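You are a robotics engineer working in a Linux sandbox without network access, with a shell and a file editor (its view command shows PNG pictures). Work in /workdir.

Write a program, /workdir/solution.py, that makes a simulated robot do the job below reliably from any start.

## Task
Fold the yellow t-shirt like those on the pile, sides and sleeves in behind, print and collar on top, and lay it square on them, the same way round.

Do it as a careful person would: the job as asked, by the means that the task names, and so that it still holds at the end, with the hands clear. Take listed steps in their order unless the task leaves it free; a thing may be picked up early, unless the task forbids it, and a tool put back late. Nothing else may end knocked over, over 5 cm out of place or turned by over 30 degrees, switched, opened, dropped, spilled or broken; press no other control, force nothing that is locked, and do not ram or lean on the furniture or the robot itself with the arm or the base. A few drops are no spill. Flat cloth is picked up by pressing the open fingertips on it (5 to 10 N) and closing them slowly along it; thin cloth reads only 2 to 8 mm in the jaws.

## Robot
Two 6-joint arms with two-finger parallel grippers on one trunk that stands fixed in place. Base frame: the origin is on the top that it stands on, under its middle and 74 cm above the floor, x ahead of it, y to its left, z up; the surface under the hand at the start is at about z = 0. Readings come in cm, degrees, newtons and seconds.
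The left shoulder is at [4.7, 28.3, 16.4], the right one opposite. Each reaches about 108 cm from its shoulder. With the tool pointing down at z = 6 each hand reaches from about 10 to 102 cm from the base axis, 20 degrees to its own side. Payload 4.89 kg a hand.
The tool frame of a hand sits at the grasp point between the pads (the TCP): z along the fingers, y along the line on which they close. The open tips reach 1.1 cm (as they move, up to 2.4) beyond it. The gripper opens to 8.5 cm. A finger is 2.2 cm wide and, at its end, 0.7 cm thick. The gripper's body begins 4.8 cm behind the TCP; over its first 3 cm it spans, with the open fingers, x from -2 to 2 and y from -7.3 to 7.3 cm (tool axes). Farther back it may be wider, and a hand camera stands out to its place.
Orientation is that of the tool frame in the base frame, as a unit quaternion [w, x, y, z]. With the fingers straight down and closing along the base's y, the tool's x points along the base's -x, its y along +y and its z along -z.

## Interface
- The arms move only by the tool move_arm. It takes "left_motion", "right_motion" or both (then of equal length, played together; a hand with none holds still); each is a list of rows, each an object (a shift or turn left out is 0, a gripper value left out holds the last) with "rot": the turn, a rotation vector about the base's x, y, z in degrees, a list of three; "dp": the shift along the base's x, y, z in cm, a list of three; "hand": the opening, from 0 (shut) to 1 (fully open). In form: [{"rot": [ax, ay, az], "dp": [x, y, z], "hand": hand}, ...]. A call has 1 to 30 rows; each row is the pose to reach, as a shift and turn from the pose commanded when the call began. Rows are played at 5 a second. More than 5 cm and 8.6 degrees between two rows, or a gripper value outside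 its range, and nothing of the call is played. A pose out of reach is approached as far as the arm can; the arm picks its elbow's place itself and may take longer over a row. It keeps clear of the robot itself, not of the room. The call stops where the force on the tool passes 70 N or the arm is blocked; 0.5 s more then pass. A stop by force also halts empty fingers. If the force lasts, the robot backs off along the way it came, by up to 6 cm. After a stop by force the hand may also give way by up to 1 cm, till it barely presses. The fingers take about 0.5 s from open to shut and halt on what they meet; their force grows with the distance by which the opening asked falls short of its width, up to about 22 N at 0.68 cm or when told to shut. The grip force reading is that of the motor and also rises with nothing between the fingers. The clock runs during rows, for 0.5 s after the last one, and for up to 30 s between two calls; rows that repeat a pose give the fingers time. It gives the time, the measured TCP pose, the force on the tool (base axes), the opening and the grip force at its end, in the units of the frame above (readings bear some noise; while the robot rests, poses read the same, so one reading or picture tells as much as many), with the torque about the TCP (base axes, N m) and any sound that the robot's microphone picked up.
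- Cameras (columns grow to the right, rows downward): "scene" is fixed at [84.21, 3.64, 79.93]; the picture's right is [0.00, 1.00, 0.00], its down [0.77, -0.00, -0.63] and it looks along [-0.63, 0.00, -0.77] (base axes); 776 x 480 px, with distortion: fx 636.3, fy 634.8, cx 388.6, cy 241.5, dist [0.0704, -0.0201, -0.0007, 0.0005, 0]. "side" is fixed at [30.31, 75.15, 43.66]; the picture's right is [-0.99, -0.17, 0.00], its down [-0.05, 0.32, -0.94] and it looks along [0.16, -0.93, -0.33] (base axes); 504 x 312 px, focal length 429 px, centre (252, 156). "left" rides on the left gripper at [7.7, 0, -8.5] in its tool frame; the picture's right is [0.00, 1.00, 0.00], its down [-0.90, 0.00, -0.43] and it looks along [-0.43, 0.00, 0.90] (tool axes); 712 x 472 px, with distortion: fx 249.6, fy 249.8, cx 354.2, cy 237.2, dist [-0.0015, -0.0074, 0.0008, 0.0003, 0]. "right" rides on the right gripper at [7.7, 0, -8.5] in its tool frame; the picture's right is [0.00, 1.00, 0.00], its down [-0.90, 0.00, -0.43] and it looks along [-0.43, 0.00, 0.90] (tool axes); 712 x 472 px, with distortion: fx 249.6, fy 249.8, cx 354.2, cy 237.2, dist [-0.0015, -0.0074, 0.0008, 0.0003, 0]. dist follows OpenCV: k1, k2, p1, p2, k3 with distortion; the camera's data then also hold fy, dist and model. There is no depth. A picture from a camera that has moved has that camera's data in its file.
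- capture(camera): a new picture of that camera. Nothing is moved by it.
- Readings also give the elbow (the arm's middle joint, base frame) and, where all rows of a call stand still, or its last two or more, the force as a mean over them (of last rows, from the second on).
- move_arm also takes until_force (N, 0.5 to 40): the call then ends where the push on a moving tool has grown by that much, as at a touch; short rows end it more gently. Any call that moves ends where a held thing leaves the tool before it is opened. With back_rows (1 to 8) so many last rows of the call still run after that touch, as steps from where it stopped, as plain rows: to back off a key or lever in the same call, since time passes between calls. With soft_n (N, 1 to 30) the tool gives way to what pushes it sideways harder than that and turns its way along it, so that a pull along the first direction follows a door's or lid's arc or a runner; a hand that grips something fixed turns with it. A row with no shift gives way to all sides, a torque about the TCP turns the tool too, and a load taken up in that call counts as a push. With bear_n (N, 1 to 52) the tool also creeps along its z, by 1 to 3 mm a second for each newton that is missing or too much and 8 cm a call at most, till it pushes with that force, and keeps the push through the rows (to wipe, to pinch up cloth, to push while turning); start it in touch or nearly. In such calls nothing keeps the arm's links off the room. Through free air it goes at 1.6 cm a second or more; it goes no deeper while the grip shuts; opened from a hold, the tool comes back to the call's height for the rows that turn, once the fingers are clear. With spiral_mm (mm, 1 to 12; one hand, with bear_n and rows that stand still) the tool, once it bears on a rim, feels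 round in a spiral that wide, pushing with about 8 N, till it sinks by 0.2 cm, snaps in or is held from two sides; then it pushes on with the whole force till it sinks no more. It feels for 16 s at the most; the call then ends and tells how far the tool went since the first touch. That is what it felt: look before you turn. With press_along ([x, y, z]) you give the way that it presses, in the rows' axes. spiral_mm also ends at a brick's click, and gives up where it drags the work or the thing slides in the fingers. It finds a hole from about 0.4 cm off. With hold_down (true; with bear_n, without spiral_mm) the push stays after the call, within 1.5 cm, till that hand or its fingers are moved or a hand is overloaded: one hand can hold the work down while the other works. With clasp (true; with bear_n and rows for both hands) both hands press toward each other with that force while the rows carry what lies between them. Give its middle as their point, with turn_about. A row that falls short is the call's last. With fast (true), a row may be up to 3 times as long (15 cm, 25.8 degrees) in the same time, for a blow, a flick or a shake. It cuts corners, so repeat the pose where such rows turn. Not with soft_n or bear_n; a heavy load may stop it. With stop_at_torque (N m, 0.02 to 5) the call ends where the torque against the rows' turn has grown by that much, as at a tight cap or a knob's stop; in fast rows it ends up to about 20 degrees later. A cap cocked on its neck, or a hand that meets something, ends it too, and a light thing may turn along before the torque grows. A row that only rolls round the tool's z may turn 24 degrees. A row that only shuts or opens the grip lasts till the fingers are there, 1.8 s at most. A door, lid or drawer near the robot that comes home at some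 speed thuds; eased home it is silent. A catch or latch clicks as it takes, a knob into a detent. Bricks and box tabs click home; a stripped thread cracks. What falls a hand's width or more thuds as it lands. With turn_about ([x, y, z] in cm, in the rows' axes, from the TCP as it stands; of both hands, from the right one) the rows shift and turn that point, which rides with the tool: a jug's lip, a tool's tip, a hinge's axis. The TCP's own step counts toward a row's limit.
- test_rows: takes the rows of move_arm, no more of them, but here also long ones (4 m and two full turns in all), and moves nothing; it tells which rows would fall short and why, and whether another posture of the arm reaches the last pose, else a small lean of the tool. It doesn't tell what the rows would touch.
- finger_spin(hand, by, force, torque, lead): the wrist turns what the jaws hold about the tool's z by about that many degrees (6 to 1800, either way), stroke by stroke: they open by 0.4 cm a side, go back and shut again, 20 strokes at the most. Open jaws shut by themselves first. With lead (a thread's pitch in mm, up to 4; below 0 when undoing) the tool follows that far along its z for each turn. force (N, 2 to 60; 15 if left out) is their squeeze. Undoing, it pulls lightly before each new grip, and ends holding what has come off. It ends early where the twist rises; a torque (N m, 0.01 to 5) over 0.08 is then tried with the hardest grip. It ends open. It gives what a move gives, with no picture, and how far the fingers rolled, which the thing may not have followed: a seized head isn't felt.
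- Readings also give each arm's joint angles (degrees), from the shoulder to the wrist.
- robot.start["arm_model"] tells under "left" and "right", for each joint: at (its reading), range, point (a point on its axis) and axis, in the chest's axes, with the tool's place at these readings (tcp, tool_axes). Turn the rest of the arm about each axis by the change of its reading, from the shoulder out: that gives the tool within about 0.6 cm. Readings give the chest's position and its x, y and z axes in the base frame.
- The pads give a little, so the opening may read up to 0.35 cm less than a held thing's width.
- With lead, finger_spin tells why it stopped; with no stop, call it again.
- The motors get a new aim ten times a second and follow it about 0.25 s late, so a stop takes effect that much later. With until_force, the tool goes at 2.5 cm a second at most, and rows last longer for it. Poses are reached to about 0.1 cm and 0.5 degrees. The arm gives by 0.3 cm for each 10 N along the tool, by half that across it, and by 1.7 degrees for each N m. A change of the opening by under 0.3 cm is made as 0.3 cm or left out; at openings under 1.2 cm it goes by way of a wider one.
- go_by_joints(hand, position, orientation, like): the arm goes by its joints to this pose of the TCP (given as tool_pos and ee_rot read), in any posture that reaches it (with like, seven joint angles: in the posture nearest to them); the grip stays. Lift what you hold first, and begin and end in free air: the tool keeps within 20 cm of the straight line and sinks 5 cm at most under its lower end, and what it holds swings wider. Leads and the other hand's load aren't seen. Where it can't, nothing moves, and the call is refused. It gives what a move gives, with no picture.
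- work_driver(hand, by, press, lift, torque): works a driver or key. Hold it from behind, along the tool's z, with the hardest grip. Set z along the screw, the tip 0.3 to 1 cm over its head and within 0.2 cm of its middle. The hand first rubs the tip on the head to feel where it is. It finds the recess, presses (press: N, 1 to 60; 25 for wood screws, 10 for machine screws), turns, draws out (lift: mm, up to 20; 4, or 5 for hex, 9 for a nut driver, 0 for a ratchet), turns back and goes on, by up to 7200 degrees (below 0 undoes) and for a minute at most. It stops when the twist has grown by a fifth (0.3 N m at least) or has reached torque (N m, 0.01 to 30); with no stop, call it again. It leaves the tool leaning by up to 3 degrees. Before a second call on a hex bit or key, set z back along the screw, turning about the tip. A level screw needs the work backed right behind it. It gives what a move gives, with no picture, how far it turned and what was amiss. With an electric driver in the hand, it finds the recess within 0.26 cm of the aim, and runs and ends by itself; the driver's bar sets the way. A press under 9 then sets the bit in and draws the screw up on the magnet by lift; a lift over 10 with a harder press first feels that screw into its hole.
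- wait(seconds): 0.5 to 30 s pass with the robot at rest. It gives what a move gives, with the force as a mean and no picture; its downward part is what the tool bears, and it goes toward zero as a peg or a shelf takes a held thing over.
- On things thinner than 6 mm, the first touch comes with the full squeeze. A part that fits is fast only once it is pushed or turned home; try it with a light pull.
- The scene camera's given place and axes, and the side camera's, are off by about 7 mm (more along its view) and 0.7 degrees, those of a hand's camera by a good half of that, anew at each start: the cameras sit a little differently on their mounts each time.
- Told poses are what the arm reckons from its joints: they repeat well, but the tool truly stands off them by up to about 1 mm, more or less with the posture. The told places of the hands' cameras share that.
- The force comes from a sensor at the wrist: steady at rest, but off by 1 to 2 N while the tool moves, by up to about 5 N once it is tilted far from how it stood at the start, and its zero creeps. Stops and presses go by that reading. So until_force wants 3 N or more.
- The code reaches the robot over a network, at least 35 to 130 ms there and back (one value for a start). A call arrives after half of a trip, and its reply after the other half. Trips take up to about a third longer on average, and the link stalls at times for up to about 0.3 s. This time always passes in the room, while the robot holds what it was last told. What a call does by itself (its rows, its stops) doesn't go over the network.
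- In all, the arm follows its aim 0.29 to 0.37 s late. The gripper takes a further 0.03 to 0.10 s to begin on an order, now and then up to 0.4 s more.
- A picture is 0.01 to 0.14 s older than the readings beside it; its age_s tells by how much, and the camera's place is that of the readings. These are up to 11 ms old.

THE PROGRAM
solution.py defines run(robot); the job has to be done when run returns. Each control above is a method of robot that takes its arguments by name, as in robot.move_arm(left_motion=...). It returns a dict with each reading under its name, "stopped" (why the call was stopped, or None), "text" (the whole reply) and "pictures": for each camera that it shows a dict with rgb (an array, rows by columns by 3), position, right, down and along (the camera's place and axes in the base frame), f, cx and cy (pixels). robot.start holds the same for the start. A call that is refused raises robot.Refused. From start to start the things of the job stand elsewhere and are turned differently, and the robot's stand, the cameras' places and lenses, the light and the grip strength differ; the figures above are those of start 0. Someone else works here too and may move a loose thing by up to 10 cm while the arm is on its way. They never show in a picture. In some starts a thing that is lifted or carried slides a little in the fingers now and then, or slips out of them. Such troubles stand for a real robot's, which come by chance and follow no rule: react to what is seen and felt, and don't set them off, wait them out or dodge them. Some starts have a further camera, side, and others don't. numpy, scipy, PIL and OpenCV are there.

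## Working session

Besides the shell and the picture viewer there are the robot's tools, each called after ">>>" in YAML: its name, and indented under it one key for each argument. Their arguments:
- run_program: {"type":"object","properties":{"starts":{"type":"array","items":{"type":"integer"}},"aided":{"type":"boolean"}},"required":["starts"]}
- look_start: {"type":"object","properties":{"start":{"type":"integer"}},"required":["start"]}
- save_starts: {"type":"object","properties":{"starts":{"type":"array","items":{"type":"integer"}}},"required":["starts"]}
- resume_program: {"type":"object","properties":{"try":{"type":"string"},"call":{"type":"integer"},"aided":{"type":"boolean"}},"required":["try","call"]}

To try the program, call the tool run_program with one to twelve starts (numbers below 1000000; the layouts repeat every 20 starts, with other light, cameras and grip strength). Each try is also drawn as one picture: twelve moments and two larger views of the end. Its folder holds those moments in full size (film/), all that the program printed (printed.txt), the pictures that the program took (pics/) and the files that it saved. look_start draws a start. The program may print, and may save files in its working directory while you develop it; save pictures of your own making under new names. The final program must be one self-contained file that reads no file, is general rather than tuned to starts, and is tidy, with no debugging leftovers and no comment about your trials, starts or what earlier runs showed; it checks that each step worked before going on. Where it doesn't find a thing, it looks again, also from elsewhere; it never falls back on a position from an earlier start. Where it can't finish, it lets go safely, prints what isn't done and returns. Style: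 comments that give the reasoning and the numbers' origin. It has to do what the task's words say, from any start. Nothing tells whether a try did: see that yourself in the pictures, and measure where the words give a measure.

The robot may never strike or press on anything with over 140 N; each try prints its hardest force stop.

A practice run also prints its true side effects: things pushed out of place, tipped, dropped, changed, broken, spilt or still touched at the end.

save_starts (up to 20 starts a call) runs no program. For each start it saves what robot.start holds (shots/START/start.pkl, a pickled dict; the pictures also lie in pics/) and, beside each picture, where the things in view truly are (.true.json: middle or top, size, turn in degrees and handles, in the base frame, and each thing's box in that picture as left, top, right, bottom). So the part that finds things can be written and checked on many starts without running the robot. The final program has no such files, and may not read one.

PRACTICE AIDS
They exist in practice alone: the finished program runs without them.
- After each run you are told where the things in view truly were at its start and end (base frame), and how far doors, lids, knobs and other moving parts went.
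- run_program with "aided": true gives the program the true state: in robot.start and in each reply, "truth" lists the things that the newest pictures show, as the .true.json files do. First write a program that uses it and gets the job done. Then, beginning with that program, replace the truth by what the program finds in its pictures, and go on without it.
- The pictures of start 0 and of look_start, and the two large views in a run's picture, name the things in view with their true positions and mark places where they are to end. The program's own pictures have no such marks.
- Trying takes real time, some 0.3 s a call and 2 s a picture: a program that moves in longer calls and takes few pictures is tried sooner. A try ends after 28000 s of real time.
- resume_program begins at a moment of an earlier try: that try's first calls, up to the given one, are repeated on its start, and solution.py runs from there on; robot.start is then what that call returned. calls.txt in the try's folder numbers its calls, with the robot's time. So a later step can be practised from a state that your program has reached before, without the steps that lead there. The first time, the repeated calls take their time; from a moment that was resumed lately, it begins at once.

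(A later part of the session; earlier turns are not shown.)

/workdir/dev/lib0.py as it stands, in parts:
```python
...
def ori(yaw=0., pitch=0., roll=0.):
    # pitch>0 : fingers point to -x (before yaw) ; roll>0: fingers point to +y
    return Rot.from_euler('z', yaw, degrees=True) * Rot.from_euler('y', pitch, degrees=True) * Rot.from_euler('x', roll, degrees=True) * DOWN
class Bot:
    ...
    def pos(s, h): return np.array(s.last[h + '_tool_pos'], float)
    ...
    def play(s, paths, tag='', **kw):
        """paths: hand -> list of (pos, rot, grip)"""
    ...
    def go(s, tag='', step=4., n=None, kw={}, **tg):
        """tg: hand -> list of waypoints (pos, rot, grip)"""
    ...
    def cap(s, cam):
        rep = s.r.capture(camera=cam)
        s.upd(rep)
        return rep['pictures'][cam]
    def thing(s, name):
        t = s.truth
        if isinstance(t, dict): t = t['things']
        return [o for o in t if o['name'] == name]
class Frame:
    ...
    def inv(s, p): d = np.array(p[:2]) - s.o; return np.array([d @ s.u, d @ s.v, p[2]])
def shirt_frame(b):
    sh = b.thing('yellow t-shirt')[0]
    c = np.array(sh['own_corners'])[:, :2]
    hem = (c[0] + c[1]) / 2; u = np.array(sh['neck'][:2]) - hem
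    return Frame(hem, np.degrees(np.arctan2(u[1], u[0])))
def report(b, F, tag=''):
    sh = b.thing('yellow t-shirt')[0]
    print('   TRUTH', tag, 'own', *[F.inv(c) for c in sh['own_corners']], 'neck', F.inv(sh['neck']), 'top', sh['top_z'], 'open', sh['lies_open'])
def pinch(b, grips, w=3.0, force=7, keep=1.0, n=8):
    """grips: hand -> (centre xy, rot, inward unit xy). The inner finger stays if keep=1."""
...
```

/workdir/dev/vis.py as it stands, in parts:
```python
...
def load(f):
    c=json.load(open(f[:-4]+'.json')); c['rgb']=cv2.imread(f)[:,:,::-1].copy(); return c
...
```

View /workdir/pics/m.png

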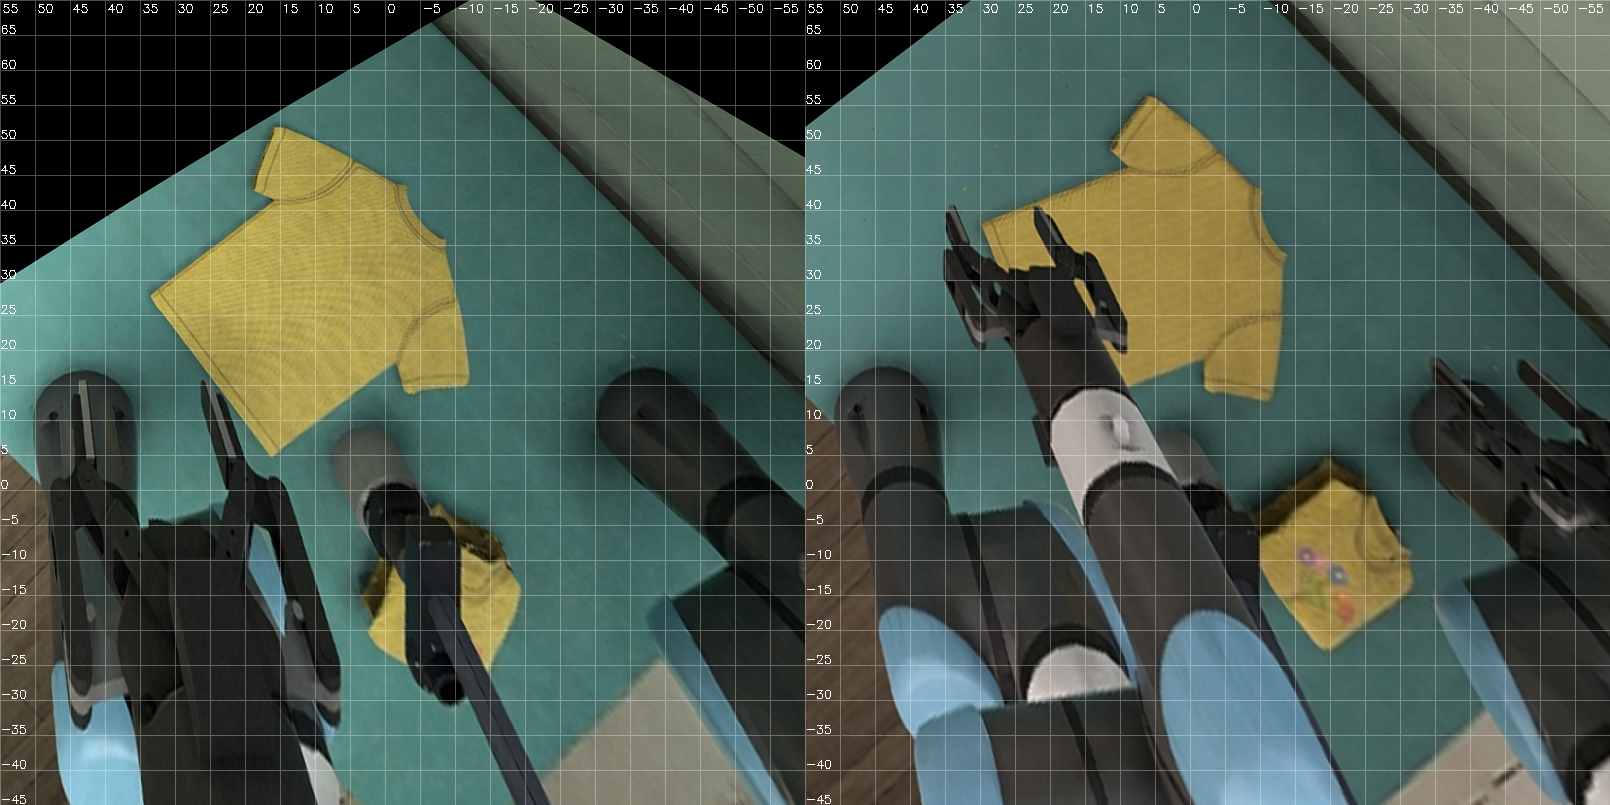

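>>> save_starts:
  starts: [20,40,60,80,100,120,140,160,180,200,220]

```text
shots/20: start.pkl, pics/000_scene.true.json, pics/000_right.true.json, pics/000_left.true.json, pics/000_side.true.json
shots/40: start.pkl, pics/000_scene.true.json, pics/000_right.true.json, pics/000_left.true.json, pics/000_side.true.json
shots/60: start.pkl, pics/000_scene.true.json, pics/000_right.true.json, pics/000_left.true.json, pics/000_side.true.json
shots/80: start.pkl, pics/000_scene.true.json, pics/000_right.true.json, pics/000_left.true.json, pics/000_side.true.json
shots/100: start.pkl, pics/000_scene.true.json, pics/000_right.true.json, pics/000_left.true.json, pics/000_side.true.json
shots/120: start.pkl, pics/000_scene.true.json, pics/000_right.true.json, pics/000_left.true.json, pics/000_side.true.json
shots/140: start.pkl, pics/000_scene.true.json, pics/000_right.true.json, pics/000_left.true.json, pics/000_side.true.json
shots/160: start.pkl, pics/000_scene.true.json, pics/000_right.true.json, pics/000_left.true.json, pics/000_side.true.json
shots/180: start.pkl, pics/000_scene.true.json, pics/000_right.true.json, pics/000_left.true.json, pics/000_side.true.json
shots/200: start.pkl, pics/000_scene.true.json, pics/000_right.true.json, pics/000_left.true.json, pics/000_side.true.json
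shots/220: start.pkl, pics/000_scene.true.json, pics/000_right.true.json, pics/000_left.true.json, pics/000_side.true.json
```

```bash
cd /workdir; python3 -c "
import pickle,json
for i in range(0,240,20):
    s=pickle.load(open(f'shots/{i}/start.pkl','rb'))
    t=json.load(open(f'shots/{i}/pics/000_scene.true.json'))['things']
    print(i, list(s['pictures']), s['left_tool_pos'], s['pictures']['scene']['position'], s['pictures']['left']['position'], s['pictures']['left']['f'], s['pictures']['left']['cx'],s['pictures']['left']['rgb'].shape,s['pictures']['left'].get('model'),s['pictures']['left'].get('dist'), t[0]['centre'], t[1]['centre'])
for i in range(20):
    s=pickle.load(open(f'shots/{i}/start.pkl','rb'))
    p=s['pictures']['left']; print(i,p['position']-s['left_tool_pos'],p['along'],p['f'],p['rgb'].shape,p.get('model'),p.get('dist'), s['pictures']['scene'].get('model'))
"
```

```text
0 ['scene', 'right', 'left', 'side'] [61.69, 23.14, 29.35] [84.21  3.64 79.93] [53.95 23.18 37.76] 249.6 354.2 (472, 712, 3) radial [-0.0015 -0.0074  0.0008  0.0003  0.    ] [39.6, 5.7, 0.2] [42.8, -33.2, 3.0]
20 ['scene', 'right', 'left', 'side'] [53.41, 30.96, 23.96] [ 33.76 -56.56  56.5 ] [45.7  30.9  32.37] 249.6 354.2 (472, 712, 3) radial [-0.0015 -0.0074  0.0008  0.0003  0.    ] [39.6, 5.7, 0.2] [42.8, -33.2, 3.0]
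40 ['scene', 'right', 'left', 'side'] [51.82, 21.58, 24.68] [116.06 -28.37 101.16] [44.12 21.5  33.09] 249.6 354.2 (472, 712, 3) radial [-0.0015 -0.0074  0.0008  0.0003  0.    ] [39.6, 5.7, 0.2] [42.8, -33.2, 3.0]
60 ['scene', 'right', 'left', 'side'] [57.56, 22.61, 28.71] [ 89.6  -13.65  71.74] [49.78 22.62 37.1 ] 249.6 354.2 (472, 712, 3) radial [-0.0015 -0.0074  0.0008  0.0003  0.    ] [39.6, 5.7, 0.2] [42.8, -33.2, 3.0]
80 ['scene', 'right', 'left', 'side'] [66.81, 35.12, 26.93] [ -7.6  -89.66  81.17] [59.08 35.16 35.41] 249.6 354.2 (472, 712, 3) radial [-0.0015 -0.0074  0.0008  0.0003  0.    ] [39.6, 5.7, 0.2] [74.0, 52.8, 6.5]
100 ['scene', 'right', 'left', 'side'] [59.53, 31.71, 33.16] [ 36.15 -64.9   55.78] [51.82 31.65 41.59] 249.6 354.2 (472, 712, 3) radial [-0.0015 -0.0074  0.0008  0.0003  0.    ] [39.6, 5.7, 0.2] [42.8, -33.2, 3.0]
120 ['scene', 'right', 'left', 'side'] [50.09, 25.26, 27.54] [10.17 61.65 60.41] [42.45 25.27 35.97] 249.6 354.2 (472, 712, 3) radial [-0.0015 -0.0074  0.0008  0.0003  0.    ] [39.6, 5.7, 0.2] [42.8, -33.2, 3.0]
140 ['scene', 'right', 'left', 'side'] [56.32, 29.61, 34.13] [86.62 44.61 71.99] [48.71 29.64 42.56] 249.6 354.2 (472, 712, 3) radial [-0.0015 -0.0074  0.0008  0.0003  0.    ] [39.6, 5.7, 0.2] [42.8, -33.2, 3.0]
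160 ['scene', 'right', 'left', 'side'] [60.01, 27.78, 29.52] [91.4  10.57 79.77] [52.44 27.84 37.74] 249.6 354.2 (472, 712, 3) radial [-0.0015 -0.0074  0.0008  0.0003  0.    ] [39.6, 5.7, 0.2] [42.8, -33.2, 3.0]
180 ['scene', 'right', 'left', 'side'] [49.88, 25.72, 29.59] [85.03  6.19 80.26] [42.22 25.68 38.02] 249.6 354.2 (472, 712, 3) radial [-0.0015 -0.0074  0.0008  0.0003  0.    ] [39.6, 5.7, 0.2] [42.8, -33.2, 3.0]
200 ['scene', 'right', 'left', 'side'] [65.88, 38.71, 26.92] [  8.66 -32.34  82.69] [58.04 38.63 35.29] 249.6 354.2 (472, 712, 3) radial [-0.0015 -0.0074  0.0008  0.0003  0.    ] [39.6, 5.7, 0.2] [74.0, 52.8, 6.5]
220 ['scene', 'right', 'left', 'side'] [64.84, 33.39, 23.31] [ 19.49 -61.41  56.05] [57.11 33.31 31.7 ] 249.6 354.2 (472, 712, 3) radial [-0.0015 -0.0074  0.0008  0.0003  0.    ] [39.6, 5.7, 0.2] [74.0, 52.8, 6.5]
0 [-7.74  0.04  8.41] [ 4.307e-01 -1.000e-04 -9.025e-01] 249.6 (472, 712, 3) radial [-0.0015 -0.0074  0.0008  0.0003  0.    ] radial
1 [-7.63  0.    8.44] [ 0.43   -0.0011 -0.9028] 249.6 (472, 712, 3) radial [-0.0015 -0.0074  0.0008  0.0003  0.    ] radial
2 [-7.76 -0.04  8.43] [ 4.301e-01  8.000e-04 -9.028e-01] 249.6 (472, 712, 3) radial [-0.0015 -0.0074  0.0008  0.0003  0.    ] radial
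3 [-7.62  0.06  8.42] [ 4.306e-01 -1.000e-04 -9.026e-01] 249.6 (472, 712, 3) radial [-0.0015 -0.0074  0.0008  0.0003  0.    ] radial
4 [-7.68 -0.09  8.41] [ 4.315e-01 -8.000e-04 -9.021e-01] 249.6 (472, 712, 3) radial [-0.0015 -0.0074  0.0008  0.0003  0.    ] radial
5 [-7.6  -0.08  8.44] [ 0.4292 -0.0011 -0.9032] 249.6 (472, 712, 3) radial [-0.0015 -0.0074  0.0008  0.0003  0.    ] radial
6 [-7.65  0.    8.41] [ 0.4327 -0.0028 -0.9015] 249.6 (472, 712, 3) radial [-0.0015 -0.0074  0.0008  0.0003  0.    ] radial
7 [-7.74  0.03  8.43] [ 4.295e-01  7.000e-04 -9.031e-01] 249.6 (472, 712, 3) radial [-0.0015 -0.0074  0.0008  0.0003  0.    ] radial
8 [-7.73 -0.07  8.43] [ 0.43   -0.0012 -0.9028] 249.6 (472, 712, 3) radial [-0.0015 -0.0074  0.0008  0.0003  0.    ] radial
9 [-7.74  0.02  8.44] [ 0.4296 -0.0015 -0.903 ] 249.6 (472, 712, 3) radial [-0.0015 -0.0074  0.0008  0.0003  0.    ] radial
10 [-7.59  0.03  8.44] [ 4.294e-01  5.000e-04 -9.032e-01] 249.6 (472, 712, 3) radial [-0.0015 -0.0074  0.0008  0.0003  0.    ] radial
11 [-7.61 -0.06  8.42] [ 0.4313  0.0012 -0.9022] 249.6 (472, 712, 3) radial [-0.0015 -0.0074  0.0008  0.0003  0.    ] radial
12 [-7.63  0.01  8.43] [ 4.316e-01  2.000e-04 -9.021e-01] 249.6 (472, 712, 3) radial [-0.0015 -0.0074  0.0008  0.0003  0.    ] radial
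13 [-7.69  0.07  8.45] [ 4.314e-01 -7.000e-04 -9.021e-01] 249.6 (472, 712, 3) radial [-0.0015 -0.0074  0.0008  0.0003  0.    ] radial
14 [-7.76  0.02  8.4 ] [ 4.301e-01  2.000e-04 -9.028e-01] 249.6 (472, 712, 3) radial [-0.0015 -0.0074  0.0008  0.0003  0.    ] radial
15 [-7.65 -0.01  8.45] [ 4.296e-01 -8.000e-04 -9.030e-01] 249.6 (472, 712, 3) radial [-0.0015 -0.0074  0.0008  0.0003  0.    ] radial
16 [-7.59  0.05  8.43] [ 0.4328 -0.     -0.9015] 249.6 (472, 712, 3) radial [-0.0015 -0.0074  0.0008  0.0003  0.    ] radial
17 [-7.75  0.02  8.4 ] [ 0.4302 -0.0012 -0.9027] 249.6 (472, 712, 3) radial [-0.0015 -0.0074  0.0008  0.0003  0.    ] radial
18 [-7.65  0.04  8.46] [ 4.304e-01 -5.000e-04 -9.027e-01] 249.6 (472, 712, 3) radial [-0.0015 -0.0074  0.0008  0.0003  0.    ] radial
19 [-7.78  0.02  8.42] [ 0.4297  0.0012 -0.903 ] 249.6 (472, 712, 3) radial [-0.0015 -0.0074  0.0008  0.0003  0.    ] radial
```

```bash
cd /workdir; cat >> dev/lib0.py <<'EOF'
def variant(robot):
    xs = [61.69, 53.41, 51.82, 57.56, 66.81, 59.53, 50.09, 56.32, 60.01, 49.88, 65.88, 64.84]
    return int(np.argmin([abs(x - robot.start['left_tool_pos'][0]) for x in xs]))
EOF
cat > dev/e3.py <<'EOF'
def side_fold(b, F, sg, V):
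    near, far = ('left', 'right') if sg > 0 else ('right', 'left')
    ins = V['ins']; w = ins + V['gap']; vf = 9.0
    ang = 31.0
    ns = np.array([-np.sin(np.radians(ang)), sg * np.cos(np.radians(ang))])
    e = np.array([27.8, sg * 22.5])
    cs = e - ns * (ins - w / 2); ch = np.array([V['uh'], sg * (15.05 - (ins - w / 2))])
    syaw = sg * ang
    b.go('to', **{near: (F(*cs, 10), ori(F.yaw + syaw), w / 8.52), far: (F(*ch, 10), ori(F.yaw), w / 8.52)})
    pinch(b, {near: (F(*cs, 0), ori(F.yaw + syaw), -(ns[0] * F.u + ns[1] * F.v)), far: (F(*ch, 0), ori(F.yaw), -sg * F.v)}, w=w, keep=1.0, force=V.get('f', 7))
    b.cap(near); b.cap(far); report(b, F, 'pinched')
    g = {h: F.inv(b.pos(h)) for h in (near, far)}
    N = 14
    paths = {near: [], far: []}
    for i in range(1, N + 1):
        t = i / N; th = np.pi * t
        for h in paths:
            v0 = abs(g[h][1]); v1 = 2 * vf - v0 + V['loop']
            rad = (v0 - v1) / 2
            v = (v0 + v1) / 2 + rad * np.cos(th); z = 0.2 + (rad + 1) * np.sin(th) * V['h'] + 1.2 * t
            y = F.yaw + (syaw * (1 - 2 * t) if h == near else 0)
            R = ori(y, 0, sg * V['tilt'] * t)
            paths[h].append((F(g[h][0], sg * v, z) - R.apply([0, 0, 2.4]), R, 0))
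    b.play(paths, 'arc'); b.cap(near); b.cap(far); report(b, F, 'laid')
    b.go('open', n=3, **{h: (b.pos(h) + [0, 0, 1.2 * np.sin(np.radians(V['tilt']))], None, 0.3) for h in paths})
    b.go('up', step=2, **{h: [(b.pos(h) + np.r_[-sg * F.v * 3, 1.5], None, None), (b.pos(h) + np.r_[-sg * F.v * 4, 8], None, None)] for h in paths})
    b.go('away', left=(F(28, 3, 28), ori(F.yaw, 12), 1), right=(F(25, -28, 30), ori(F.yaw, 0), 1))
    b.cap('left'); report(b, F, 'done')
def reframe(b, F):
    sh = b.thing('yellow t-shirt')[0]
    c = np.array(sh['own_corners'][0][:2]); n = np.array(sh['neck'][:2])
    d = n - c; yaw = np.degrees(np.arctan2(d[1], d[0]) - np.arctan2(15.05, 38.55))
    G = Frame(n, yaw); return Frame(G(-38.55, 0, 0), yaw)
def run(robot):
    b = Bot(robot); F = shirt_frame(b); t0 = time.time()
    base = dict(ins=2.7, gap=0.8, h=0.9, tilt=40, loop=1.5, uh=2.5)
    V = dict(base, **[{}, dict(ins=2.2), dict(ins=3.3), dict(tilt=0), dict(tilt=20), dict(gap=-0.7, ins=3.4), dict(uh=6, f=10), dict(ins=1.7, f=10)][variant(robot)])
    print(V, F.o, F.yaw)
    side_fold(b, F, 1, V); print(time.time() - t0)
    F = reframe(b, F); print('F', F.o, F.yaw)
    side_fold(b, F, -1, V); print(time.time() - t0)
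EOF
cat dev/lib0.py dev/e3.py > solution.py
```

```text
(no output)
```

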